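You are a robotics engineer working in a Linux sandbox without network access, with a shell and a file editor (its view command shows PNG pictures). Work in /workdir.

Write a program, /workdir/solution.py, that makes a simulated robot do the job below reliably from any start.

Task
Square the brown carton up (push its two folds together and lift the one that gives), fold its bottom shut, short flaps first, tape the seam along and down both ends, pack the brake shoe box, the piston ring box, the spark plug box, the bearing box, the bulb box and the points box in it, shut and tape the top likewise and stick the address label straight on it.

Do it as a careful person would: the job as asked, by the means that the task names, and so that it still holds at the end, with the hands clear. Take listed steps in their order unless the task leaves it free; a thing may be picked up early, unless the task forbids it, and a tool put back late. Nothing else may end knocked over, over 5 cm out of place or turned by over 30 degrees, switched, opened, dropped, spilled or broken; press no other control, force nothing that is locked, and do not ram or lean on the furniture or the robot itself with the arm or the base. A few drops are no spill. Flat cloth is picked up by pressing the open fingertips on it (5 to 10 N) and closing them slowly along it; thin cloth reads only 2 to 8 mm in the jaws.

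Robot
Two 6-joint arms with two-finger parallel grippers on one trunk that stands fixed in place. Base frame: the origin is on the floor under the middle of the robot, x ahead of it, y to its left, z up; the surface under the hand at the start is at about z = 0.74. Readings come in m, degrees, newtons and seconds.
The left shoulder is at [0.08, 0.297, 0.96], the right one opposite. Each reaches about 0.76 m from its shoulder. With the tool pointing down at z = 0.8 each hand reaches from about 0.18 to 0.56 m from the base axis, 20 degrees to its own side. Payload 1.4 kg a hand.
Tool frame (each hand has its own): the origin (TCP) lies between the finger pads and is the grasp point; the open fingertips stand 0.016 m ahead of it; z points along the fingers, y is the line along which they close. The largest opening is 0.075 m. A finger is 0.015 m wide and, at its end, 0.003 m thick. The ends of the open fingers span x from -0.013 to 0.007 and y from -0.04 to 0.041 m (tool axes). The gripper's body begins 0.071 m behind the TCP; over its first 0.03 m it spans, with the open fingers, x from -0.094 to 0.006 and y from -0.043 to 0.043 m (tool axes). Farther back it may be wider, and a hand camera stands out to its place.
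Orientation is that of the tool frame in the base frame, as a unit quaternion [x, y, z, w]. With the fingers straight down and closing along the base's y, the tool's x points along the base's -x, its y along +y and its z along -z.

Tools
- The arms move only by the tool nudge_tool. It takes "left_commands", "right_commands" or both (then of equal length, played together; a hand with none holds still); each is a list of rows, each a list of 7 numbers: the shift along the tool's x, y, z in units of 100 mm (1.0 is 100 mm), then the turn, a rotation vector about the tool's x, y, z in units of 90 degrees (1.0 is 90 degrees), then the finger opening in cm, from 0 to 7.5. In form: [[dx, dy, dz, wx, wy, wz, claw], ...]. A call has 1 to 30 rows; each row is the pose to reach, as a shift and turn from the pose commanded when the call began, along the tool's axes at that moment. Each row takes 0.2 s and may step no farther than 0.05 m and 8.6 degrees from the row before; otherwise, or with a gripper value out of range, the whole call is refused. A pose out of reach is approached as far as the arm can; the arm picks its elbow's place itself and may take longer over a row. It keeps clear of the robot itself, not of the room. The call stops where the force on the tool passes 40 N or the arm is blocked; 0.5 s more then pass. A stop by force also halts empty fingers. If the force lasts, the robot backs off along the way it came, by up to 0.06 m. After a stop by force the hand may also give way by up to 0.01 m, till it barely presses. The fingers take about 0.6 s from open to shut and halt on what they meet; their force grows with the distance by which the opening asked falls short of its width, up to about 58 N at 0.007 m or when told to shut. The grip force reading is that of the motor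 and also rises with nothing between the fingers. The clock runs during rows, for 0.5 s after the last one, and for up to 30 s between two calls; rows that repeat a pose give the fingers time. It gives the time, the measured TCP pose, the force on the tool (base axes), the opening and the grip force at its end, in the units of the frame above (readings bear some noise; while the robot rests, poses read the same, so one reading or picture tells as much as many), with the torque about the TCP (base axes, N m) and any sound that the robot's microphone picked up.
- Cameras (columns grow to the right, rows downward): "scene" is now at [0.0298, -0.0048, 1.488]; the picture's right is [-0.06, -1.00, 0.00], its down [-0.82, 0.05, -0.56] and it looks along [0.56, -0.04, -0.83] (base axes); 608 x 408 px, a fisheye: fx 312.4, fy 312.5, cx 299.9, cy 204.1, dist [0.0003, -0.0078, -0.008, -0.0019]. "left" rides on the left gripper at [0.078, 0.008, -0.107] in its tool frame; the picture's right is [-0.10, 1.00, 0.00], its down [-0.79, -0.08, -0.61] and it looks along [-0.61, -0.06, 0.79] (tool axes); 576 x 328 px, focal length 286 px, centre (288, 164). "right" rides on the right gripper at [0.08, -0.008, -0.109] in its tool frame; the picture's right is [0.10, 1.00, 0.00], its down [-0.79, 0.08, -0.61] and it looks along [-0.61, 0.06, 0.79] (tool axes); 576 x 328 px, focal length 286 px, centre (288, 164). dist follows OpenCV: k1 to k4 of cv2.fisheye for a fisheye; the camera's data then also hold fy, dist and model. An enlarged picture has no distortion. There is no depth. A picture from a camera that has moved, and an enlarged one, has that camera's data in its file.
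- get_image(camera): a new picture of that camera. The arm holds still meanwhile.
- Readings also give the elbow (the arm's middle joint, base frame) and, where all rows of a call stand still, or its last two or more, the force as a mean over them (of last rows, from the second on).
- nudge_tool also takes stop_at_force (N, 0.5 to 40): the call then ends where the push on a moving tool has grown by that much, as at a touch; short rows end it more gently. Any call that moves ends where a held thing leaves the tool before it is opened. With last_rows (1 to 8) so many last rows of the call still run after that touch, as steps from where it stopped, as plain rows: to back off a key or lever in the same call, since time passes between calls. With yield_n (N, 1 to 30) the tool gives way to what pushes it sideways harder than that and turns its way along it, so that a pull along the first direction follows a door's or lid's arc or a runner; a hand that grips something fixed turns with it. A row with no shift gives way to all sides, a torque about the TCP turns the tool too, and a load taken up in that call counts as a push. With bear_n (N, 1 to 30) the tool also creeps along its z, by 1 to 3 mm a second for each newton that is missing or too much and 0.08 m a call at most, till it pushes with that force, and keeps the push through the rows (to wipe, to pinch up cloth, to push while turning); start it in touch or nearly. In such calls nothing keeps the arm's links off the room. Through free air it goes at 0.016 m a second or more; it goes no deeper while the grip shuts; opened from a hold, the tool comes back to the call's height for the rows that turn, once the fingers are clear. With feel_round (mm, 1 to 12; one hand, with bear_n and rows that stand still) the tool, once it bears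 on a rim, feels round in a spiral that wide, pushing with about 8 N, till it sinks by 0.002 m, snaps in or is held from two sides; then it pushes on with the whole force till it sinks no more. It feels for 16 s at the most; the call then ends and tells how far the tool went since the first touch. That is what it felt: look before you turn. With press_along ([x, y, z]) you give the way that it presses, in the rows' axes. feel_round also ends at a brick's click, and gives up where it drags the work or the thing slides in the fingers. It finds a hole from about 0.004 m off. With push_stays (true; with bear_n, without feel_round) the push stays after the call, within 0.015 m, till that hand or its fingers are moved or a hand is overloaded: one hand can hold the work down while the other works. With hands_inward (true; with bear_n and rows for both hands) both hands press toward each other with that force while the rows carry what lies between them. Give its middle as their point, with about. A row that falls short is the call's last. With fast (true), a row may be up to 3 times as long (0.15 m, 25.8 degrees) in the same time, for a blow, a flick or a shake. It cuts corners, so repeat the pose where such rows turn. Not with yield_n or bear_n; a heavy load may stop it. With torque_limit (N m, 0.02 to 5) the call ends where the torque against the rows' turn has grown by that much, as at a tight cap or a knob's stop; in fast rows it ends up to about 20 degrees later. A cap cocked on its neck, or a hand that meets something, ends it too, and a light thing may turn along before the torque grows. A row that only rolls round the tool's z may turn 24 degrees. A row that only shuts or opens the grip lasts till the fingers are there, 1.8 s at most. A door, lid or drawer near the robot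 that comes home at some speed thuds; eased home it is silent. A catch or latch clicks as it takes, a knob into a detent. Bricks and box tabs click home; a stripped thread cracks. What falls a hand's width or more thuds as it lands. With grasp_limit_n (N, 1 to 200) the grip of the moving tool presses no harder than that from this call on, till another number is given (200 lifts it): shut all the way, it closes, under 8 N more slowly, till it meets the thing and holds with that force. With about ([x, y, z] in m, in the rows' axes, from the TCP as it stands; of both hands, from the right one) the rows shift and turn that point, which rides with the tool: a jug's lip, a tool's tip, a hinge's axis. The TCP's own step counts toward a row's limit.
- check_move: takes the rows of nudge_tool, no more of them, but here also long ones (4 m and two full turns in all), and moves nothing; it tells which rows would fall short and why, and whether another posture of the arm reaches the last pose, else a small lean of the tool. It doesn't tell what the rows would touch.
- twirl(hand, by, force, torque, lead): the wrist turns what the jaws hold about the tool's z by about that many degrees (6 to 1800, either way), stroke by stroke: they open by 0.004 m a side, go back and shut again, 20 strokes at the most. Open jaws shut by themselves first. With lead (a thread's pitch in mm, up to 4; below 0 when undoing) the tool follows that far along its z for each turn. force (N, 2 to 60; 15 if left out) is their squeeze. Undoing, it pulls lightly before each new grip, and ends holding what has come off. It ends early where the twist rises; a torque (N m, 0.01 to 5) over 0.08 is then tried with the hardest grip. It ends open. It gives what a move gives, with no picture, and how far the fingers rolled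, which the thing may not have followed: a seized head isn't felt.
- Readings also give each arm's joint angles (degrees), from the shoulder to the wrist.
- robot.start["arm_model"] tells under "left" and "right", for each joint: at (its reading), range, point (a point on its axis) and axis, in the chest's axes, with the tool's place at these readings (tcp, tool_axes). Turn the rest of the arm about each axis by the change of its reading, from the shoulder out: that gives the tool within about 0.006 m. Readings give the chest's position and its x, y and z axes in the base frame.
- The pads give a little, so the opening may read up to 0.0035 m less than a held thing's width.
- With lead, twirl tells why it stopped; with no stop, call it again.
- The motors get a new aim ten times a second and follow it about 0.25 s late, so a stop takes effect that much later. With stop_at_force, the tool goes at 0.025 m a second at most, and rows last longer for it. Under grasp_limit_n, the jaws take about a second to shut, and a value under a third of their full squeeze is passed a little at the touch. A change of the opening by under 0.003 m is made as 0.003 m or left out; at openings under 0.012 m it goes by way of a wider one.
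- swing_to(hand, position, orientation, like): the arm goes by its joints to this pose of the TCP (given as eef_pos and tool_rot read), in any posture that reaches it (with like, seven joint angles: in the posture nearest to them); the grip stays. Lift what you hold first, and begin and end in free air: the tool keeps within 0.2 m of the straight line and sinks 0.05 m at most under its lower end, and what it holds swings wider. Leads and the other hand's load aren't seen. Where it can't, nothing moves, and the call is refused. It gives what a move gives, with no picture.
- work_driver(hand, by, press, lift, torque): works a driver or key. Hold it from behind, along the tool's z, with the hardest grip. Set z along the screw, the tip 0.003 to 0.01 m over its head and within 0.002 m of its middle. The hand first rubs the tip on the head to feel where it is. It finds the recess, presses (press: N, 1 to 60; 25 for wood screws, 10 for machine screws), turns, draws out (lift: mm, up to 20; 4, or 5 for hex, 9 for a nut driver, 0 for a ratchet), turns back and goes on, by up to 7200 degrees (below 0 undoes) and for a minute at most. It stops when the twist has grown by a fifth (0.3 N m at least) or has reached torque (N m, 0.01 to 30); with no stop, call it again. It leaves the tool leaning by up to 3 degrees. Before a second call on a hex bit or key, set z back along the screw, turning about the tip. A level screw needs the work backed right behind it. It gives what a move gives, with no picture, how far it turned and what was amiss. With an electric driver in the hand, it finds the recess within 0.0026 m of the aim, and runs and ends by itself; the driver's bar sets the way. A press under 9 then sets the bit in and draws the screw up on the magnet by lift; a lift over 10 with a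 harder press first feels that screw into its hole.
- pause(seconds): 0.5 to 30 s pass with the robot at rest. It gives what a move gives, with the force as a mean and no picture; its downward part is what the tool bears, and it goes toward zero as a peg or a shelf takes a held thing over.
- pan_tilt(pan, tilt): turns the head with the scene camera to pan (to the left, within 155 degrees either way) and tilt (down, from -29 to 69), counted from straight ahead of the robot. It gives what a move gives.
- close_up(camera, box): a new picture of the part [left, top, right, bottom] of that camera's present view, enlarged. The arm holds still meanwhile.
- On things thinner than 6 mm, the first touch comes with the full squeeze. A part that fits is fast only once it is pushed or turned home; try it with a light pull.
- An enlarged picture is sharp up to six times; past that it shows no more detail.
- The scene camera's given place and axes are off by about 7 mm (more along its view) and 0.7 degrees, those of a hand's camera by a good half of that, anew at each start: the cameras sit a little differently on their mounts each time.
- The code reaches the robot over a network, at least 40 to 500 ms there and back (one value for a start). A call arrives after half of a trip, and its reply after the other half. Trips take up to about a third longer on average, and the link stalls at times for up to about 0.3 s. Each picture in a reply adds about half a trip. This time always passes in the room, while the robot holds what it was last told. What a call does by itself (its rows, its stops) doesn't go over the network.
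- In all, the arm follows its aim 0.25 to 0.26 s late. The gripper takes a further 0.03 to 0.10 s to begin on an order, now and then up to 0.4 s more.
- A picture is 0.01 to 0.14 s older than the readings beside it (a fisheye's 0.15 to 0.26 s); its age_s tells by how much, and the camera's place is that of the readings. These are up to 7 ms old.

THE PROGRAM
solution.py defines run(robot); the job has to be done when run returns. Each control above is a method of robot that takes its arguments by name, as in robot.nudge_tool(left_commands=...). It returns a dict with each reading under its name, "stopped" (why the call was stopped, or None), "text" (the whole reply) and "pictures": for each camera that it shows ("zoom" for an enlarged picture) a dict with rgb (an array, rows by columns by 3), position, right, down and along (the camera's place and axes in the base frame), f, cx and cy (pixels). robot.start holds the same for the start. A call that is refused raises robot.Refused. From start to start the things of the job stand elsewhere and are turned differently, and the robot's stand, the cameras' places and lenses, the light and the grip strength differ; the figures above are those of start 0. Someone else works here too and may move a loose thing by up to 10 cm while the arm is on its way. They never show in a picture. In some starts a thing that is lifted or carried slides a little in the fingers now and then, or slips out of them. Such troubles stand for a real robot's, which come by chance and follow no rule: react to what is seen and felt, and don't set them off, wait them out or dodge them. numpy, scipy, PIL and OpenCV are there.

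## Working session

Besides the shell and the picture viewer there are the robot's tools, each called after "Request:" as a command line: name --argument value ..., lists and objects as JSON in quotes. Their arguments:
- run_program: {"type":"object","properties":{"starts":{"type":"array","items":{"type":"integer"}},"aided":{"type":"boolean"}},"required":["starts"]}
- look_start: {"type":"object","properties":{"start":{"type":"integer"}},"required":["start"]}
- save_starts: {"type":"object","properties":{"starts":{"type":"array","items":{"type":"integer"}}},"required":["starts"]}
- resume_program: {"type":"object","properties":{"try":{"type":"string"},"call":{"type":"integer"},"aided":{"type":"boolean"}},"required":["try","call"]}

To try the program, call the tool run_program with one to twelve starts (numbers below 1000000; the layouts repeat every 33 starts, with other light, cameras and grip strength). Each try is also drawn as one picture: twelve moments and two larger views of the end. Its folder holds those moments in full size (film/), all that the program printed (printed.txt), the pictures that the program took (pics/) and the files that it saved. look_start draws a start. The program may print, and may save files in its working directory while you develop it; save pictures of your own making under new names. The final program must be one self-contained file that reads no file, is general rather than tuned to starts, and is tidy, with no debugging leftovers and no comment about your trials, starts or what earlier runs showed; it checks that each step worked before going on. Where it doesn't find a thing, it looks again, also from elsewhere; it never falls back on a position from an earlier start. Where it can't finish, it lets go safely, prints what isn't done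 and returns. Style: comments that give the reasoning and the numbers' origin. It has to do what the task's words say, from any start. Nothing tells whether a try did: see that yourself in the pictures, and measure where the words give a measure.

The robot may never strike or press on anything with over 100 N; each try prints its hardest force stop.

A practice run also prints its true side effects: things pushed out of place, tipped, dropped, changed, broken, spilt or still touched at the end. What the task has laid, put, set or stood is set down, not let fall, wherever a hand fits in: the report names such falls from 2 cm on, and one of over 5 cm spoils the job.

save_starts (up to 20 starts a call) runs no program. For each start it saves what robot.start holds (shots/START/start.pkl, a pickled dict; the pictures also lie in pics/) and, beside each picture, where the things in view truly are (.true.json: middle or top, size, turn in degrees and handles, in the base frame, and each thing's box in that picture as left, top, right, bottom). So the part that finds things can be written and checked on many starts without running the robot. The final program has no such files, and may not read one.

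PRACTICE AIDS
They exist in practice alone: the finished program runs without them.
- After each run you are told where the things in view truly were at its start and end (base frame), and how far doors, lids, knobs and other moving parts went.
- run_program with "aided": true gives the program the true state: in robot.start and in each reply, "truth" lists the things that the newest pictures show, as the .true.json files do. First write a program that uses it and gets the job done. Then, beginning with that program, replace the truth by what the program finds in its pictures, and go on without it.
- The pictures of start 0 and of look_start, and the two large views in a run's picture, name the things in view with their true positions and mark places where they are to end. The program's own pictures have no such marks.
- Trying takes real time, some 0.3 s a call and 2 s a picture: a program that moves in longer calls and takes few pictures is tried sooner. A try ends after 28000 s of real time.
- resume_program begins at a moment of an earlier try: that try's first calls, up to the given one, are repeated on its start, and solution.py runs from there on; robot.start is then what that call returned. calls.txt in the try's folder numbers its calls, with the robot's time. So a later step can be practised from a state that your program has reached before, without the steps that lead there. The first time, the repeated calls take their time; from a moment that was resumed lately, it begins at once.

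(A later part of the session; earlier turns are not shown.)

View /workdir/v/grid0.png

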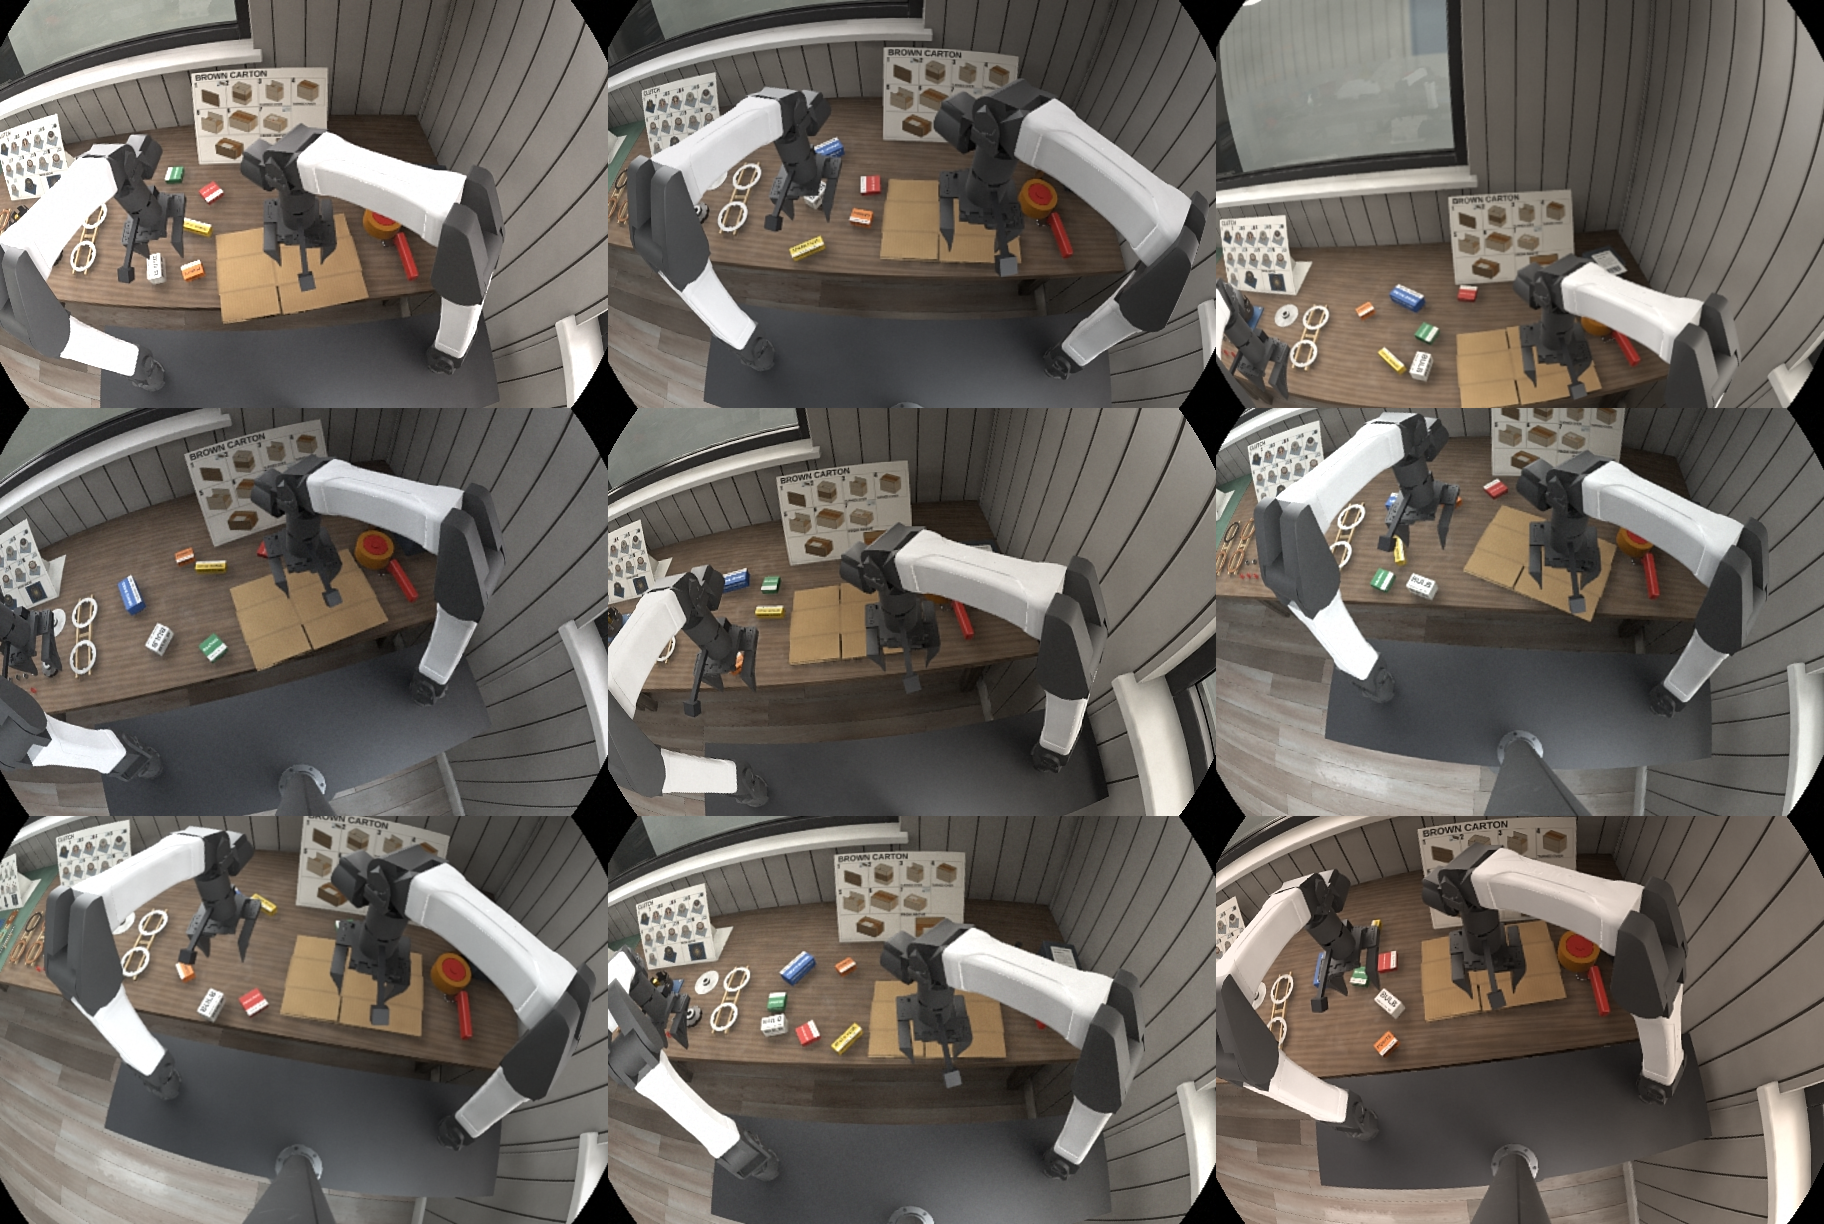

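```bash
cd /workdir; cat > /tmp/st.py <<'E'
import json,glob,pickle
import numpy as np
for s in range(33):
    T={}
    for c in ('scene','left','right'):
        for t in json.load(open(f'shots/{s}/pics/000_{c}.true.json'))['things']: T.setdefault(t['name'],t)
    st=pickle.load(open(f'shots/{s}/start.pkl','rb'))
    cn='brown carton'
    g=T.get('red tape gun',{})
    print(s,T[cn+' inside']['top'],T[cn+' inside']['yaw'],T[cn+' inside']['size'],'lab',T.get('address label',{}).get('centre'),T.get('address label',{}).get('yaw'),'gun',g.get('centre'),g.get('yaw'), 'L',np.round(st['left_eef_pos'],2),'R',np.round(st['right_eef_pos'],2))
    print('    ',[(n[:3],t['centre'][:2]) for n,t in T.items() if n.endswith(' box')])
for t in json.load(open(f'shots/4/pics/000_scene.true.json'))['things']: print(t)
E
python3 /tmp/st.py
```

```text
0 [0.299, 0.073, 0.818] -83.0 [0.208, 0.138] lab [0.535, -0.438, 0.815] -96.0 gun None None L [0.3  0.25 0.96] R [ 0.27 -0.02  0.96]
     [('bra', [0.569, 0.407]), ('pis', [0.601, 0.225]), ('spa', [0.479, 0.257]), ('bea', [0.683, 0.36]), ('bul', [0.35, 0.361]), ('poi', [0.346, 0.254])]
1 [0.419, -0.029, 0.818] -92.0 [0.208, 0.138] lab [0.588, -0.539, 0.815] -99.0 gun None None L [0.34 0.21 0.96] R [ 0.25 -0.1   1.02]
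     [('bra', [0.685, 0.282]), ('pis', [0.565, 0.124]), ('spa', [0.354, 0.273]), ('bea', [0.577, 0.386]), ('bul', [0.522, 0.275]), ('poi', [0.453, 0.138])]
2 [0.425, -0.022, 0.818] -87.0 [0.208, 0.138] lab [0.767, -0.427, 0.815] -77.0 gun None None L [0.25 0.48 0.98] R [ 0.31 -0.12  0.96]
     [('bra', [0.731, 0.26]), ('pis', [0.749, 0.058]), ('spa', [0.492, 0.28]), ('bea', [0.592, 0.182]), ('bul', [0.473, 0.189]), ('poi', [0.681, 0.403])]
3 [0.33, -0.066, 0.818] -84.0 [0.208, 0.138] lab None None gun None None L [0.26 0.46 1.  ] R [ 0.31 -0.12  0.96]
     [('bra', [0.549, 0.357]), ('pis', [0.587, -0.079]), ('spa', [0.572, 0.099]), ('bea', [0.323, 0.129]), ('bul', [0.381, 0.272]), ('poi', [0.636, 0.175])]
4 [0.483, 0.155, 0.818] -90.0 [0.208, 0.138] lab [0.643, -0.325, 0.815] -90.0 gun [0.562, -0.198, 0.769] 5.0 L [0.26 0.3  0.95] R [ 0.27 -0.03  0.96]
     [('bra', [0.725, 0.493]), ('pis', [0.717, 0.002]), ('spa', [0.578, 0.334]), ('bea', [0.688, 0.346]), ('bul', [0.42, 0.503]), ('poi', [0.414, 0.425])]
5 [0.438, 0.045, 0.818] -111.0 [0.208, 0.138] lab [0.598, -0.497, 0.815] -92.0 gun None None L [0.34 0.21 0.98] R [ 0.27 -0.06  0.96]
     [('bra', [0.629, 0.398]), ('pis', [0.698, 0.112]), ('spa', [0.458, 0.372]), ('bea', [0.36, 0.402]), ('bul', [0.34, 0.277]), ('poi', [0.635, 0.244])]
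6 [0.383, 0.005, 0.818] -90.0 [0.208, 0.138] lab [0.543, -0.475, 0.815] -90.0 gun None None L [0.33 0.22 0.95] R [ 0.27 -0.06  1.  ]
     [('bra', [0.633, 0.356]), ('pis', [0.319, 0.185]), ('spa', [0.647, 0.238]), ('bea', [0.596, -0.023]), ('bul', [0.289, 0.289]), ('poi', [0.382, 0.402])]
7 [0.446, 0.0, 0.818] -92.0 [0.208, 0.138] lab [0.652, -0.493, 0.815] -95.0 gun None None L [0.28 0.57 0.96] R [ 0.27 -0.04  0.96]
     [('bra', [0.67, 0.36]), ('pis', [0.434, 0.284]), ('spa', [0.415, 0.168]), ('bea', [0.543, 0.404]), ('bul', [0.456, 0.39]), ('poi', [0.672, 0.201])]
8 [0.4, 0.078, 0.818] -88.0 [0.208, 0.138] lab None None gun None None L [0.32 0.27 0.96] R [0.27 0.01 0.96]
     [('bra', [0.523, 0.505]), ('pis', [0.511, 0.292]), ('spa', [0.622, 0.344]), ('bea', [0.477, 0.373]), ('bul', [0.373, 0.276]), ('poi', [0.264, 0.286])]
9 [0.391, 0.127, 0.818] -69.0 [0.208, 0.138] lab [0.604, -0.384, 0.815] -83.0 gun None None L [0.33 0.36 0.99] R [ 0.27 -0.01  0.96]
     [('bra', [0.592, 0.459]), ('pis', [0.586, 0.282]), ('spa', [0.509, 0.54]), ('bea', [0.486, 0.364]), ('bul', [0.354, 0.503]), ('poi', [0.419, 0.347])]
10 [0.42, 0.093, 0.818] -99.0 [0.208, 0.138] lab [0.692, -0.375, 0.815] -90.0 gun None None L [0.29 0.26 0.96] R [ 0.27 -0.03  0.96]
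     [('bra', [0.386, 0.327]), ('pis', [0.558, 0.271]), ('spa', [0.695, 0.277]), ('bea', [0.673, 0.413]), ('bul', [0.442, 0.529]), ('poi', [0.514, 0.414])]
11 [0.433, 0.055, 0.818] -90.0 [0.208, 0.138] lab [0.593, -0.425, 0.815] -90.0 gun None None L [0.21 0.52 0.99] R [ 0.27 -0.05  0.96]
     [('bra', [0.62, 0.401]), ('pis', [0.654, 0.241]), ('spa', [0.365, 0.434]), ('bea', [0.521, 0.319]), ('bul', [0.48, 0.427]), ('poi', [0.334, 0.266])]
12 [0.457, 0.102, 0.818] -110.0 [0.208, 0.138] lab [0.586, -0.444, 0.815] -97.0 gun None None L [0.34 0.26 0.96] R [ 0.27 -0.05  0.96]
     [('bra', [0.701, 0.342]), ('pis', [0.329, 0.297]), ('spa', [0.437, 0.347]), ('bea', [0.548, 0.272]), ('bul', [0.441, 0.262]), ('poi', [0.664, 0.02])]
13 [0.333, -0.028, 0.818] -75.0 [0.208, 0.138] lab None None gun None None L [0.33 0.22 0.96] R [ 0.32 -0.08  0.96]
     [('bra', [0.443, 0.394]), ('pis', [0.561, 0.238]), ('spa', [0.691, 0.299]), ('bea', [0.317, 0.161]), ('bul', [0.452, 0.258]), ('poi', [0.543, 0.127])]
14 [0.339, 0.067, 0.818] -77.0 [0.208, 0.138] lab [0.456, -0.399, 0.815] -85.0 gun None None L [0.21 0.52 1.02] R [ 0.27 -0.02  0.96]
     [('bra', [0.527, 0.4]), ('pis', [0.52, 0.306]), ('spa', [0.401, 0.445]), ('bea', [0.609, 0.11]), ('bul', [0.339, 0.272]), ('poi', [0.701, 0.329])]
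15 [0.383, 0.142, 0.818] -75.0 [0.208, 0.138] lab [0.563, -0.333, 0.815] -107.0 gun [0.438, -0.179, 0.769] 0.0 L [0.27 0.39 0.95] R [0.27 0.03 0.96]
     [('bra', [0.557, 0.459]), ('pis', [0.523, 0.353]), ('spa', [0.441, 0.538]), ('bea', [0.311, 0.493]), ('bul', [0.247, 0.301]), ('poi', [0.427, 0.383])]
16 [0.433, 0.055, 0.818] -90.0 [0.208, 0.138] lab [0.593, -0.425, 0.815] -90.0 gun None None L [0.32 0.23 0.95] R [ 0.27 -0.04  0.98]
     [('bra', [0.702, 0.267]), ('pis', [0.66, 0.136]), ('spa', [0.548, 0.355]), ('bea', [0.644, 0.369]), ('bul', [0.497, 0.206]), ('poi', [0.497, 0.454])]
17 [0.483, 0.105, 0.818] -90.0 [0.208, 0.138] lab [0.643, -0.375, 0.815] -90.0 gun None None L [0.33 0.34 0.96] R [ 0.27 -0.01  0.98]
     [('bra', [0.647, 0.413]), ('pis', [0.58, 0.277]), ('spa', [0.748, 0.395]), ('bea', [0.477, 0.321]), ('bul', [0.397, 0.301]), ('poi', [0.398, 0.459])]
18 [0.333, 0.005, 0.818] -90.0 [0.208, 0.138] lab [0.493, -0.475, 0.815] -90.0 gun None None L [0.28 0.18 1.01] R [ 0.27 -0.05  0.96]
     [('bra', [0.608, 0.226]), ('pis', [0.499, 0.166]), ('spa', [0.327, 0.182]), ('bea', [0.391, 0.372]), ('bul', [0.38, 0.288]), ('poi', [0.259, 0.257])]
19 [0.356, 0.042, 0.818] -74.0 [0.208, 0.138] lab [0.512, -0.449, 0.815] -94.0 gun None None L [0.37 0.29 0.96] R [ 0.27 -0.05  0.96]
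     [('bra', [0.324, 0.484]), ('pis', [0.346, 0.249]), ('spa', [0.462, 0.333]), ('bea', [0.646, 0.318]), ('bul', [0.256, 0.397]), ('poi', [0.563, 0.23])]
20 [0.288, -0.005, 0.818] -88.0 [0.208, 0.138] lab [0.625, -0.453, 0.815] -52.0 gun None None L [0.31 0.25 0.98] R [ 0.32 -0.11  0.96]
     [('bra', [0.543, 0.345]), ('pis', [0.503, 0.223]), ('spa', [0.398, 0.263]), ('bea', [0.554, 0.105]), ('bul', [0.371, 0.378]), ('poi', [0.252, 0.191])]
21 [0.433, 0.155, 0.818] -90.0 [0.208, 0.138] lab [0.593, -0.325, 0.815] -90.0 gun None None L [0.37 0.31 0.96] R [ 0.27 -0.02  0.96]
     [('bra', [0.607, 0.514]), ('pis', [0.657, 0.238]), ('spa', [0.489, 0.457]), ('bea', [0.698, 0.428]), ('bul', [0.361, 0.434]), ('poi', [0.658, 0.156])]
22 [0.276, 0.074, 0.818] -75.0 [0.208, 0.138] lab [0.621, -0.344, 0.815] -73.0 gun None None L [0.28 0.28 1.  ] R [ 0.27 -0.01  0.96]
     [('bra', [0.649, 0.408]), ('pis', [0.537, 0.207]), ('spa', [0.365, 0.541]), ('bea', [0.284, 0.26]), ('bul', [0.415, 0.354]), ('poi', [0.269, 0.44])]
23 [0.323, -0.04, 0.818] -66.0 [0.208, 0.138] lab [0.531, -0.531, 0.815] -88.0 gun None None L [0.34 0.19 0.96] R [ 0.25 -0.1   1.01]
     [('bra', [0.528, 0.284]), ('pis', [0.589, 0.019]), ('spa', [0.338, 0.355]), ('bea', [0.624, -0.1]), ('bul', [0.645, 0.292]), ('poi', [0.591, 0.107])]
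24 [0.4, 0.112, 0.818] -121.0 [0.208, 0.138] lab [0.501, -0.401, 0.815] -82.0 gun None None L [0.28 0.34 1.01] R [0.27 0.01 0.96]
     [('bra', [0.493, 0.427]), ('pis', [0.371, 0.323]), ('spa', [0.508, 0.254]), ('bea', [0.351, 0.511]), ('bul', [0.629, 0.447]), ('poi', [0.262, 0.398])]
25 [0.433, 0.105, 0.818] -90.0 [0.208, 0.138] lab [0.593, -0.375, 0.815] -90.0 gun None None L [0.19 0.52 1.  ] R [0.27 0.01 0.96]
     [('bra', [0.562, 0.405]), ('pis', [0.713, 0.295]), ('spa', [0.576, 0.254]), ('bea', [0.347, 0.371]), ('bul', [0.397, 0.492]), ('poi', [0.429, 0.378])]
26 [0.284, -0.077, 0.818] -70.0 [0.208, 0.138] lab [0.471, -0.535, 0.815] -98.0 gun None None L [0.26 0.46 1.  ] R [ 0.31 -0.13  0.96]
     [('bra', [0.575, 0.228]), ('pis', [0.552, 0.07]), ('spa', [0.412, 0.287]), ('bea', [0.417, 0.124]), ('bul', [0.295, 0.275]), ('poi', [0.314, 0.139])]
27 [0.385, 0.043, 0.818] -84.0 [0.208, 0.138] lab [0.691, -0.433, 0.815] -97.0 gun None None L [0.26 0.59 0.96] R [ 0.32 -0.08  0.96]
     [('bra', [0.586, 0.507]), ('pis', [0.654, 0.37]), ('spa', [0.456, 0.236]), ('bea', [0.591, 0.226]), ('bul', [0.436, 0.357]), ('poi', [0.547, 0.344])]
28 [0.35, -0.092, 0.818] -58.0 [0.208, 0.138] lab [0.563, -0.545, 0.815] -77.0 gun None None L [0.32 0.11 0.96] R [ 0.34 -0.2   0.96]
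     [('bra', [0.411, 0.155]), ('pis', [0.543, 0.128]), ('spa', [0.494, 0.344]), ('bea', [0.643, -0.146]), ('bul', [0.374, 0.317]), ('poi', [0.302, 0.179])]
29 [0.362, -0.025, 0.818] -91.0 [0.208, 0.138] lab [0.604, -0.497, 0.815] -74.0 gun None None L [0.28 0.18 1.01] R [ 0.32 -0.09  0.96]
     [('bra', [0.46, 0.313]), ('pis', [0.302, 0.195]), ('spa', [0.564, 0.112]), ('bea', [0.406, 0.21]), ('bul', [0.275, 0.331]), ('poi', [0.611, 0.214])]
30 [0.348, -0.026, 0.818] -102.0 [0.208, 0.138] lab [0.53, -0.482, 0.815] -90.0 gun None None L [0.35 0.18 0.96] R [ 0.27 -0.06  1.01]
     [('bra', [0.355, 0.322]), ('pis', [0.642, 0.04]), ('spa', [0.532, 0.39]), ('bea', [0.526, 0.29]), ('bul', [0.49, 0.152]), ('poi', [0.34, 0.217])]
31 [0.429, 0.059, 0.818] -68.0 [0.208, 0.138] lab [0.664, -0.404, 0.815] -82.0 gun None None L [0.25 0.59 0.96] R [ 0.27 -0.03  0.96]
     [('bra', [0.456, 0.465]), ('pis', [0.679, 0.439]), ('spa', [0.572, 0.343]), ('bea', [0.46, 0.35]), ('bul', [0.618, 0.222]), ('poi', [0.379, 0.253])]
32 [0.381, -0.072, 0.818] -89.0 [0.208, 0.138] lab [0.573, -0.546, 0.815] -84.0 gun None None L [0.33 0.52 0.96] R [ 0.3  -0.13  1.01]
     [('bra', [0.606, 0.328]), ('pis', [0.658, -0.04]), ('spa', [0.409, 0.154]), ('bea', [0.53, 0.17]), ('bul', [0.368, 0.288]), ('poi', [0.777, 0.188])]
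{'name': 'brake shoe box', 'centre': [0.725, 0.493, 0.758], 'size': [0.11, 0.052, 0.036], 'yaw': 98.0, 'tilt': 0, 'foot_top_z': [0.74, 0.776], 'box': [115, 160, 142, 186]}
{'name': 'brown carton inside', 'top': [0.483, 0.155, 0.818], 'size': [0.208, 0.138], 'yaw': -90.0}
{'name': 'piston ring box', 'centre': [0.717, 0.002, 0.749], 'size': [0.056, 0.056, 0.018], 'yaw': 22.0, 'tilt': 0, 'foot_top_z': [0.74, 0.758]}
{'name': 'spark plug box', 'centre': [0.578, 0.334, 0.753], 'size': [0.09, 0.026, 0.026], 'yaw': 83.0, 'tilt': 0, 'foot_top_z': [0.74, 0.766], 'box': [147, 199, 178, 211]}
{'name': 'bearing box', 'centre': [0.688, 0.346, 0.751], 'size': [0.054, 0.054, 0.022], 'yaw': -96.0, 'tilt': 0, 'foot_top_z': [0.74, 0.762], 'box': [153, 169, 174, 186]}
{'name': 'bulb box', 'centre': [0.42, 0.503, 0.759], 'size': [0.07, 0.04, 0.038], 'yaw': -20.0, 'tilt': 0, 'foot_top_z': [0.74, 0.778]}
{'name': 'points box', 'centre': [0.414, 0.425, 0.752], 'size': [0.055, 0.038, 0.024], 'yaw': 125.0, 'tilt': 0, 'foot_top_z': [0.74, 0.764], 'box': [121, 244, 137, 269]}
{'name': 'address label', 'centre': [0.643, -0.325, 0.815], 'size': [0.076, 0.114, 0.0], 'yaw': -90.0, 'tilt': 0, 'foot_top_z': [0.814, 0.816], 'box': [364, 136, 386, 145]}
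{'name': 'brown carton back bottom flap', 'centre': [0.439, 0.005, 0.751], 'handles': [[0.409, -0.03, 0.751]], 'moves': 'turns', 'axis': [0.0, -1.0, 0.0], 'pivot': [0.477, 0.005, 0.751], 'now': 0.0, 'shut_open': [90.0, 0.0], 'box': [234, 223, 314, 251]}
{'name': 'brown carton right bottom flap', 'centre': [0.443, -0.03, 0.744], 'handles': [[0.413, -0.006, 0.744]], 'moves': 'turns', 'axis': [0.0, 1.0, -0.03], 'pivot': [0.481, -0.03, 0.744], 'now': -0.0, 'shut_open': [90.0, 0.0]}
{'name': 'brown carton left bottom flap', 'centre': [0.443, 0.19, 0.748], 'handles': [[0.413, 0.166, 0.749]], 'moves': 'turns', 'axis': [0.0, -1.0, 0.03], 'pivot': [0.481, 0.19, 0.748], 'now': 0.0, 'shut_open': [90.0, 0.0], 'box': [181, 224, 233, 257]}
{'name': 'brown carton front bottom flap', 'centre': [0.439, 0.155, 0.742], 'handles': [[0.409, 0.191, 0.742]], 'moves': 'turns', 'axis': [0.0, 1.0, 0.0], 'pivot': [0.477, 0.155, 0.742], 'now': 0.0, 'shut_open': [90.0, 0.0], 'box': [181, 227, 259, 260]}
{'name': 'brown carton back wall', 'centre': [0.528, 0.005, 0.751], 'moves': 'turns', 'axis': [-1.0, 0.0, 0.0], 'pivot': [0.528, -0.105, 0.749], 'now': 178.0, 'shut_open': [90.0, 0.0], 'box': [231, 192, 272, 226]}
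{'name': 'brown carton left wall', 'centre': [0.528, 0.19, 0.748], 'moves': 'turns', 'axis': [-1.0, 0.0, 0.0], 'pivot': [0.528, 0.115, 0.749], 'now': 2.0, 'shut_open': [90.0, 0.0], 'box': [182, 197, 233, 233]}
{'name': 'red tape gun', 'centre': [0.562, -0.198, 0.769], 'size': [0.307, 0.125, 0.058], 'yaw': 5.0, 'tilt': 0, 'foot_top_z': [0.74, 0.798], 'handles': [[0.47, -0.223, 0.769]], 'box': [315, 186, 366, 232]}
{'name': 'brown carton back top flap', 'centre': [0.617, 0.005, 0.751], 'handles': [[0.647, 0.005, 0.751]], 'moves': 'turns', 'axis': [0.0, 1.0, 0.0], 'pivot': [0.579, 0.005, 0.751], 'now': 0.0, 'shut_open': [90.0, 0.0], 'box': [233, 175, 271, 196]}
```

```bash
cd /workdir; cat > solution.py <<'E'
import numpy as np, pickle
from scipy.spatial.transform import Rotation as Rot
from PIL import Image
def run(robot):
    print([a for a in dir(robot) if not a.startswith('_')])
    s=robot.start
    print(s.get('truth'))
    r=robot.swing_to(hand='right',position=[0.2,-0.45,1.05],orientation=[0,1,0,0])
    print(r['text'])
    r=robot.swing_to(hand='left',position=[0.2,0.5,1.05],orientation=[0,1,0,0])
    print(r['text'])
    r=robot.get_image(camera='scene')
    print(r['text']); print(r.get('truth'))
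    for box in ([190,60,330,170],[190,60,262,118],[258,60,330,118],[190,105,262,170],[258,105,330,170],[330,170,450,290],[330,130,450,220],[200,190,390,330]):
        r=robot.close_up(camera='scene',box=box)
        print(r['text'],r['pictures']['zoom']['rgb'].shape)
    r=robot.nudge_tool(right_commands=[[0,0,0.1,0,0,0,7.5]])
    print(r['text'],r.keys(),r['pictures'].keys())
    r=robot.check_move(right_commands=[[0,0,0.1,0,0,0,7.5],[-5,0,0.1,0,0,0,7.5]])
    print(r)
E
```

```text
(no output)
```

Request:
run_program --starts '[0]' --aided true

```text
start 0: the program crashed; ended at 0 s after 1 calls; force stops 0; side effects: none; picture: runs/004_start0/film.png
truly, at the start (base frame, m): brown carton middle [0.344, 0.078, 0.742], turned -83.0 degrees; brake shoe box middle [0.569, 0.407, 0.758], turned 79.0 degrees; brown carton inside top [0.299, 0.073, 0.818], turned -83.0 degrees; piston ring box middle [0.601, 0.225, 0.749], turned -52.0 degrees; spark plug box middle [0.479, 0.257, 0.753], turned 71.0 degrees; bearing box middle [0.683, 0.36, 0.751], turned 177.0 degrees; bulb box middle [0.35, 0.361, 0.759], turned -169.0 degrees; points box middle [0.346, 0.254, 0.752], turned 110.0 degrees; address label middle [0.535, -0.438, 0.815], turned -96.0 degrees; brown carton back bottom flap middle [0.273, -0.081, 0.751], turned to 0.0 degrees (shut 90.0, open 0.0); brown carton back wall middle [0.361, -0.071, 0.751], turned to 178.0 degrees (shut 90.0, open 0.0); brown carton front bottom flap middle [0.255, 0.068, 0.742], turned to 0.0 degrees (shut 90.0, open 0.0); brown carton left bottom flap middle [0.255, 0.103, 0.748], turned to 0.0 degrees (shut 90.0, open 0.0); brown carton left wall middle [0.339, 0.113, 0.748], turned to 2.0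 degrees (shut 90.0, open 0.0); brown carton back top flap middle [0.449, -0.06, 0.751], turned to 0.0 degrees (shut 90.0, open 0.0); brown carton left top flap middle [0.424, 0.123, 0.748], turned to 0.0 degrees (shut 90.0, open 0.0)
truly, at the end (base frame, m): brown carton middle [0.344, 0.078, 0.742], turned -83.0 degrees; brake shoe box middle [0.569, 0.407, 0.758], turned 79.0 degrees; brown carton inside top [0.299, 0.073, 0.818], turned -83.0 degrees; piston ring box middle [0.601, 0.225, 0.749], turned -52.0 degrees; spark plug box middle [0.479, 0.257, 0.753], turned 71.0 degrees; bearing box middle [0.683, 0.36, 0.751], turned 177.0 degrees; bulb box middle [0.35, 0.361, 0.759], turned -169.0 degrees; points box middle [0.346, 0.254, 0.752], turned 110.0 degrees; address label middle [0.535, -0.438, 0.815], turned -96.0 degrees; brown carton back bottom flap middle [0.273, -0.081, 0.751], turned to 0.0 degrees (shut 90.0, open 0.0); brown carton back wall middle [0.361, -0.071, 0.751], turned to 178.0 degrees (shut 90.0, open 0.0); brown carton front bottom flap middle [0.255, 0.068, 0.742], turned to 0.0 degrees (shut 90.0, open 0.0); brown carton left bottom flap middle [0.255, 0.103, 0.748], turned to 0.0 degrees (shut 90.0, open 0.0); brown carton left wall middle [0.339, 0.113, 0.748], turned to 2.0 degrees (shut 90.0, open 0.0); brown carton back top flap middle [0.449, -0.06, 0.751], turned to 0.0 degrees (shut 90.0, open 0.0); brown carton left top flap middle [0.424, 0.123, 0.748], turned to 0.0 degrees (shut 90.0, open 0.0)
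truly, parts that move: brown carton back bottom flap turns from 90 (shut) to 0 (open) degrees: 0 at the start, 0 to 0 on the way, 0 at the end; brown carton back wall turns from 90 (shut) to 0 (open) degrees: 178 at the start, 178 to 178 on the way, 178 at the end; brown carton front bottom flap turns from 90 (shut) to 0 (open) degrees: 0 at the start, 0 to 0 on the way, 0 at the end; brown carton left bottom flap turns from 90 (shut) to 0 (open) degrees: 0 at the start, 0 to 0 on the way, 0 at the end; brown carton left wall turns from 90 (shut) to 0 (open) degrees: 2 at the start, 2 to 2 on the way, 2 at the end; brown carton back top flap turns from 90 (shut) to 0 (open) degrees: 0 at the start, 0 to 0 on the way, 0 at the end; brown carton left top flap turns from 90 (shut) to 0 (open) degrees: 0 at the start, 0 to 0 on the way, 0 at the end
, 'size': [0.07, 0.04, 0.038], 'yaw': -169.0, 'tilt': 0, 'foot_top_z': [0.74, 0.778]}, {'name': 'points box', 'centre': [0.346, 0.254, 0.752], 'size': [0.055, 0.038, 0.024], 'yaw': 110.0, 'tilt': 0, 'foot_top_z': [0.74, 0.764]}, {'name': 'address label', 'centre': [0.535, -0.438, 0.815], 'size': [0.076, 0.114, 0.0], 'yaw': -96.0, 'tilt': 0, 'foot_top_z': [0.814, 0.816]}, {'name': 'brown carton back bottom flap', 'centre': [0.273, -0.081, 0.751], 'handles': [[0.247, -0.12, 0.751]], 'moves': 'turns', 'axis': [0.12, -0.99, 0.0], 'pivot': [0.311, -0.077, 0.751], 'now': 0.0, 'shut_open': [90.0, 0.0]}, {'name': 'brown carton back wall', 'centre': [0.361, -0.071, 0.751], 'moves': 'turns', 'axis': [-0.99, -0.12, 0.0], 'pivot': [0.374, -0.18, 0.749], 'now': 178.0, 'shut_open': [90.0, 0.0]}, {'name': 'brown carton front bottom flap', 'centre': [0.255, 0.068, 0.742], 'handles': [[0.222, 0.1, 0.742]], 'moves': 'turns', 'axis': [-0.12, 0.99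, 0.0], 'pivot': [0.293, 0.072, 0.742], 'now': 0.0, 'shut_open': [90.0, 0.0]}, {'name': 'brown carton left bottom flap', 'centre': [0.255, 0.103, 0.748], 'handles': [[0.228, 0.076, 0.749]], 'moves': 'turns', 'axis': [0.12, -0.99, 0.03], 'pivot': [0.293, 0.107, 0.748], 'now': 0.0, 'shut_open': [90.0, 0.0]}, {'name': 'brown carton left wall', 'centre': [0.339, 0.113, 0.748], 'moves': 'turns', 'axis': [-0.99, -0.12, 0.0], 'pivot': [0.348, 0.038, 0.749], 'now': 2.0, 'shut_open': [90.0, 0.0]}, {'name': 'brown carton back top flap', 'centre': [0.449, -0.06, 0.751], 'handles': [[0.479, -0.057, 0.751]], 'moves': 'turns', 'axis': [-0.12, 0.99, 0.0], 'pivot': [0.411, -0.065, 0.751], 'now': 0.0, 'shut_open': [90.0, 0.0]}, {'name': 'brown carton left top flap', 'centre': [0.424, 0.123, 0.748], 'handles': [[0.453, 0.126, 0.748]], 'moves': 'turns', 'axis': [-0.12, 0.99, -0.03], 'pivot': [0.386, 0.118, 0.748], 'now': 0.0, 'shut_open': [90.0, 0.0]}]
Traceback (most recent call last):
  File "solution.py", line 8, in run
    r=robot.swing_to(hand='right',position=[0.2,-0.45,1.05],orientation=[0,1,0,0])
Refused: it found no way there; nothing moved
```

```bash
cd /workdir; python3 - <<'E'
import pickle,numpy as np
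from scipy.spatial.transform import Rotation as Rot
np.set_printoptions(precision=4,suppress=True)
for s in (0,1,2,5):
  st=pickle.load(open(f'shots/{s}/start.pkl','rb'))
  for h in ('left','right'):
    m=st['arm_model'][h]
    P=np.array(m['point']);A=np.array(m['axis']);q=np.radians(m['at']);tcp=np.array(m['tcp']);R=np.array(m['tool_axes']).T
    # bring to zero config
    for j in range(7):
        if np.linalg.norm(A[j])<.5: continue
        r=Rot.from_rotvec(-q[j]*A[j]/np.linalg.norm(A[j])).as_matrix()
        for k in range(j+1,7):
            P[k]=P[j]+r@(P[k]-P[j]);A[k]=r@A[k]
        tcp=P[j]+r@(tcp-P[j]);R=r@R
    print(s,h);print(np.hstack([P,A]));print(tcp);print(R)
E
```

```text
0 left
[[ 0.06    0.3    -0.0409  0.      0.     -1.    ]
 [ 0.08    0.3     0.     -0.      1.      0.    ]
 [ 0.08    0.3     0.      0.      0.      0.    ]
 [ 0.08    0.3     0.264  -0.      1.      0.    ]
 [ 0.0199  0.3     0.509  -0.      1.      0.    ]
 [-0.0195  0.3     0.5831 -1.     -0.0001 -0.0001]
 [ 0.02    0.2648  0.583  -0.      1.      0.0001]]
[0.0639 0.1338 0.583 ]
[[ 1.     -0.      0.    ]
 [-0.     -0.     -1.    ]
 [ 0.0001  1.     -0.0001]]
0 right
[[ 0.06   -0.3    -0.0409  0.      0.      1.    ]
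 [ 0.08   -0.3     0.      0.0001  1.      0.    ]
 [ 0.08   -0.3     0.      0.      0.      0.    ]
 [ 0.08   -0.3     0.264   0.0001  1.      0.    ]
 [ 0.02   -0.3     0.509   0.0001  1.     -0.    ]
 [-0.0195 -0.3     0.583   1.     -0.0002 -0.0001]
 [ 0.02   -0.2647  0.583   0.0001  1.      0.0001]]
[ 0.064  -0.1337  0.583 ]
[[ 1.     -0.0002  0.0001]
 [-0.0001  0.      1.    ]
 [-0.0002 -1.      0.0001]]
1 left
[[ 0.06    0.3    -0.0409  0.      0.     -1.    ]
 [ 0.08    0.3     0.     -0.0001  1.      0.    ]
 [ 0.08    0.3     0.      0.      0.      0.    ]
 [ 0.08    0.3     0.264  -0.0001  1.      0.    ]
 [ 0.0201  0.3     0.509  -0.0001  1.     -0.    ]
 [-0.0194  0.3     0.583  -1.     -0.0001 -0.    ]
 [ 0.02    0.2647  0.583  -0.0001  1.     -0.    ]]
[0.0641 0.1337 0.5831]
[[ 1.     -0.0001  0.0001]
 [ 0.0001  0.     -1.    ]
 [ 0.0001  1.      0.    ]]
1 right
[[ 0.06   -0.3    -0.0409  0.      0.      1.    ]
 [ 0.08   -0.3     0.      0.      1.      0.    ]
 [ 0.08   -0.3     0.      0.      0.      0.    ]
 [ 0.08   -0.3     0.264   0.      1.      0.    ]
 [ 0.02   -0.3     0.509   0.      1.      0.    ]
 [-0.0195 -0.3     0.583   1.     -0.      0.0001]
 [ 0.02   -0.2647  0.5829 -0.      1.      0.    ]]
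[ 0.0639 -0.1337  0.583 ]
[[ 1.      0.0002 -0.    ]
 [ 0.0001  0.      1.    ]
 [ 0.0001 -1.      0.    ]]
2 left
[[ 0.06    0.3    -0.0409  0.      0.     -1.    ]
 [ 0.08    0.3     0.      0.0001  1.      0.    ]
 [ 0.08    0.3     0.      0.      0.      0.    ]
 [ 0.08    0.3     0.264   0.0001  1.     -0.    ]
 [ 0.02    0.3     0.5089  0.0001  1.     -0.    ]
 [-0.0195  0.3     0.5829 -1.      0.0001 -0.    ]
 [ 0.02    0.2647  0.583   0.      1.     -0.0001]]
[0.0639 0.1337 0.583 ]
[[ 1.      0.0001 -0.    ]
 [-0.0001  0.0001 -1.    ]
 [-0.0001  1.      0.0001]]
2 right
[[ 0.06   -0.3    -0.0409  0.      0.      1.    ]
 [ 0.08   -0.3     0.     -0.      1.      0.    ]
 [ 0.08   -0.3     0.      0.      0.      0.    ]
 [ 0.08   -0.3     0.264  -0.      1.     -0.    ]
 [ 0.0201 -0.3     0.509  -0.      1.      0.    ]
 [-0.0194 -0.3001  0.583   1.      0.      0.    ]
 [ 0.0201 -0.2647  0.5828 -0.0001  1.     -0.0001]]
[ 0.0641 -0.1338  0.5829]
[[ 1.     -0.     -0.0001]
 [ 0.0001 -0.      1.    ]
 [-0.     -1.     -0.0001]]
5 left
[[ 0.06    0.3    -0.0409  0.      0.     -1.    ]
 [ 0.08    0.2999  0.     -0.      1.      0.    ]
 [ 0.08    0.2999  0.      0.      0.      0.    ]
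 [ 0.08    0.3     0.264  -0.      1.      0.    ]
 [ 0.0201  0.3     0.509  -0.      1.      0.    ]
 [-0.0194  0.3     0.5831 -1.     -0.      0.    ]
 [ 0.02    0.2648  0.583   0.      1.      0.0001]]
[0.064  0.1338 0.583 ]
[[ 1.      0.     -0.    ]
 [-0.     -0.0001 -1.    ]
 [-0.      1.     -0.0001]]
5 right
[[ 0.06   -0.3    -0.0409  0.      0.      1.    ]
 [ 0.08   -0.2999  0.      0.0001  1.      0.    ]
 [ 0.08   -0.2999  0.      0.      0.      0.    ]
 [ 0.08   -0.3     0.264   0.0001  1.      0.    ]
 [ 0.02   -0.3     0.509   0.0001  1.     -0.    ]
 [-0.0195 -0.3     0.583   1.     -0.0002  0.    ]
 [ 0.02   -0.2646  0.583   0.0002  1.     -0.0001]]
[ 0.064  -0.1336  0.5829]
[[ 1.      0.0001  0.0002]
 [-0.0002 -0.0001  1.    ]
 [ 0.0001 -1.     -0.0001]]
```

```bash
mkdir -p /workdir/dev; cd /workdir/dev; cat > kin.py <<'E'
import numpy as np
from scipy.spatial.transform import Rotation as Rot
LO=np.array([-148,-88,2,-88,2,-118.]);HI=np.array([173,118,175,88,178,118.])
def rv(v): return Rot.from_rotvec(v).as_matrix()
def model(hand):
    s=1 if hand=='left' else -1
    P=np.array([[.06,.3*s,0],[.08,.3*s,0],[.08,.3*s,.264],[.02,.3*s,.509],[.02,.3*s,.583],[.02,.3*s,.583]])+[0,0,.96]
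    A=np.array([[0,0,-s],[0,1,0],[0,1,0],[0,1,0],[-s,0,0],[0,1,0.]])
    tcp=np.array([.064,.1337*s,.583+.96]); R=np.array([[1,0,0],[0,0,-s],[0,s,0.]])
    return P,A,tcp,R
def fk(hand,q,links=False):
    P,A,t,R=model(hand); q=np.radians(q)
    P=P.copy()
    for j in range(5,-1,-1):
        r=rv(A[j]*q[j]); t=P[j]+r@(t-P[j]); R=r@R
        for k in range(j+1,6): P[k]=P[j]+r@(P[k]-P[j])
    return (t,R,P) if links else (t,R)
def ik(hand,p,R):
    s=1 if hand=='left' else -1
    W=np.asarray(p)+R@np.array([-.044,0,-.1663])
    d=W-np.array([.06,.3*s,.96]); a=np.arctan2(d[1],d[0]); q0=-s*a
    Rz=rv([0,0,-a]); d=Rz@d; Rl=Rz@R; z=Rl[:,2]
    q4=np.arccos(np.clip(-s*z[1],-1,1))
    pit=np.arctan2(z[0],z[2])
    # tool z at q4=90 points along the link
    e=np.array([np.sin(pit),np.cos(pit)])
    w=np.array([d[0]-.02,d[2]])-.074*e
    L1=.264;L2=np.hypot(.06,.245);off=np.arctan2(.06,.245)
    c=(w@w-L1*L1-L2*L2)/(2*L1*L2)
    if abs(c)>1: return None
    el=np.arccos(c)
    q1=np.arctan2(w[0],w[1])-np.arctan2(L2*np.sin(el),L1+L2*np.cos(el))
    q2=el+off; q3=pit-q1-q2; q3=(q3+np.pi)%(2*np.pi)-np.pi
    _,R0=fk(hand,np.degrees([q0,q1,q2,q3,q4,0]))
    D=R0.T@R; ang=np.arctan2(D[1,0],D[0,0])
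    q5=-s*ang
    return np.degrees([q0,q1,q2,q3,q4,q5])
def margin(hand,p,R):
    q=ik(hand,p,R)
    if q is None: return -99
    return min(np.min(np.minimum(q-LO,HI-q)),q[2]-14)
if __name__=='__main__':
    import pickle
    np.set_printoptions(precision=3,suppress=True)
    for s in (0,1,2):
        st=pickle.load(open(f'../shots/{s}/start.pkl','rb'))
        for h in ('left','right'):
            q=np.delete(st[h+'_joint angles'],2)
            t,R=fk(h,q); Rm=Rot.from_quat(st[h+'_tool_rot']).as_matrix()
            print(t,st[h+'_eef_pos'],np.abs(R-Rm).max(),q,ik(h,st[h+'_eef_pos'],Rm))
    D=np.diag([-1.,1,-1])
    print(ik('right',[.2,-.45,1.05],D))
    for z in (.75,.85,.95,1.0,1.05,1.1):
        print(z,[ (round(r,2),int(margin('right',[.06+r,-.3,z],D))) for r in np.arange(.05,.6,.05)])
E
python3 kin.py
```

```text
[0.299 0.253 0.955] [0.2994, 0.2535, 0.9553] 0.00035028540342918815 [  9.5   4.5 105.8  70.7  90.3   9.5] [  9.492   4.486 105.724  70.77   90.301   9.494]
[ 0.272 -0.023  0.956] [0.2724, -0.0222, 0.956] 0.0009926746542240298 [47.4 23.4 81.7 74.7 90.3 47.1] [47.432 23.454 81.585 74.727 90.252 47.088]
[0.336 0.207 0.956] [0.3359, 0.2066, 0.9556] 0.0017566903298387318 [16.2 13.3 95.1 71.3 89.8 16.1] [16.143 13.261 95.251 71.173 89.734 16.144]
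[ 0.253 -0.099  1.02 ] [0.2527, -0.0993, 1.0196] 0.001811409927483366 [40.1  8.9 86.  85.  89.5 39.8] [40.112  8.956 85.925 85.075 89.589 39.769]
[0.247 0.482 0.976] [0.2471, 0.4819, 0.9765] 0.0020650754085553835 [-37.8   4.4 100.9  74.3  90.7 -37.6] [-37.77    4.349 100.9    74.281  90.795 -37.659]
[ 0.311 -0.123  0.956] [0.3113, -0.1225, 0.9559] 0.0010793122797197532 [31.2 15.6 92.2 71.7 90.4 30.9] [31.237 15.654 92.103 71.811 90.394 30.892]
[-39.188  -5.572  93.8    91.772  90.    -39.188]
0.75 [(np.float64(0.05), -1), (np.float64(0.1), 9), (np.float64(0.15), 21), (np.float64(0.2), 33), (np.float64(0.25), 45), (np.float64(0.3), 58), (np.float64(0.35), 51), (np.float64(0.4), 43), (np.float64(0.45), 31), (np.float64(0.5), -99), (np.float64(0.55), -99)]
0.85 [(np.float64(0.05), 14), (np.float64(0.1), 21), (np.float64(0.15), 30), (np.float64(0.2), 41), (np.float64(0.25), 42), (np.float64(0.3), 38), (np.float64(0.35), 33), (np.float64(0.4), 26), (np.float64(0.45), 14), (np.float64(0.5), -99), (np.float64(0.55), -99)]
0.95 [(np.float64(0.05), 4), (np.float64(0.1), 11), (np.float64(0.15), 16), (np.float64(0.2), 19), (np.float64(0.25), 19), (np.float64(0.3), 17), (np.float64(0.35), 12), (np.float64(0.4), 4), (np.float64(0.45), -99), (np.float64(0.5), -99), (np.float64(0.55), -99)]
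1.0 [(np.float64(0.05), -5), (np.float64(0.1), 0), (np.float64(0.15), 5), (np.float64(0.2), 7), (np.float64(0.25), 7), (np.float64(0.3), 5), (np.float64(0.35), 0), (np.float64(0.4), -11), (np.float64(0.45), -99), (np.float64(0.5), -99), (np.float64(0.55), -99)]
1.05 [(np.float64(0.05), -15), (np.float64(0.1), -9), (np.float64(0.15), -5), (np.float64(0.2), -3), (np.float64(0.25), -3), (np.float64(0.3), -6), (np.float64(0.35), -14), (np.float64(0.4), -99), (np.float64(0.45), -99), (np.float64(0.5), -99), (np.float64(0.55), -99)]
1.1 [(np.float64(0.05), -24), (np.float64(0.1), -19), (np.float64(0.15), -16), (np.float64(0.2), -15), (np.float64(0.25), -17), (np.float64(0.3), -22), (np.float64(0.35), -99), (np.float64(0.4), -99), (np.float64(0.45), -99), (np.float64(0.5), -99), (np.float64(0.55), -99)]
```

```bash
cd /workdir; cat > solution.py <<'E'
import numpy as np, pickle
from scipy.spatial.transform import Rotation as Rot
from PIL import Image
def run(robot):
    s=robot.start
    r=robot.swing_to(hand='right',position=[0.15,-0.52,0.97],orientation=Rot.from_matrix(Rot.from_euler('z',-60,degrees=True).as_matrix()@np.diag([-1,1,-1.])).as_quat().tolist())
    print(r['text'])
    r=robot.swing_to(hand='left',position=[0.15,0.52,0.97],orientation=Rot.from_matrix(Rot.from_euler('z',60,degrees=True).as_matrix()@np.diag([-1,1,-1.])).as_quat().tolist())
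    print(r['text'])
    r=robot.get_image(camera='scene')
    print(r['text']); print([t for t in r.get('truth') if 'gun' in t['name']])
    for box in ([190,60,330,170],[190,60,262,118],[258,60,330,118],[190,105,262,170],[258,105,330,170],[340,180,450,290],[330,130,450,220],[200,190,390,330]):
        r=robot.close_up(camera='scene',box=box)
        print(r['text'],r['pictures']['zoom']['rgb'].shape)
    r=robot.nudge_tool(right_commands=[[0,0,0.1,0,0,0,7.5]])
    print(r['text'],r.keys(),r['pictures'].keys())
    r=robot.check_move(right_commands=[[0,0,0.1,0,0,0,7.5],[-5,0,0.1,0,0,0,7.5]])
    print(r)
E
```

```text
(no output)
```

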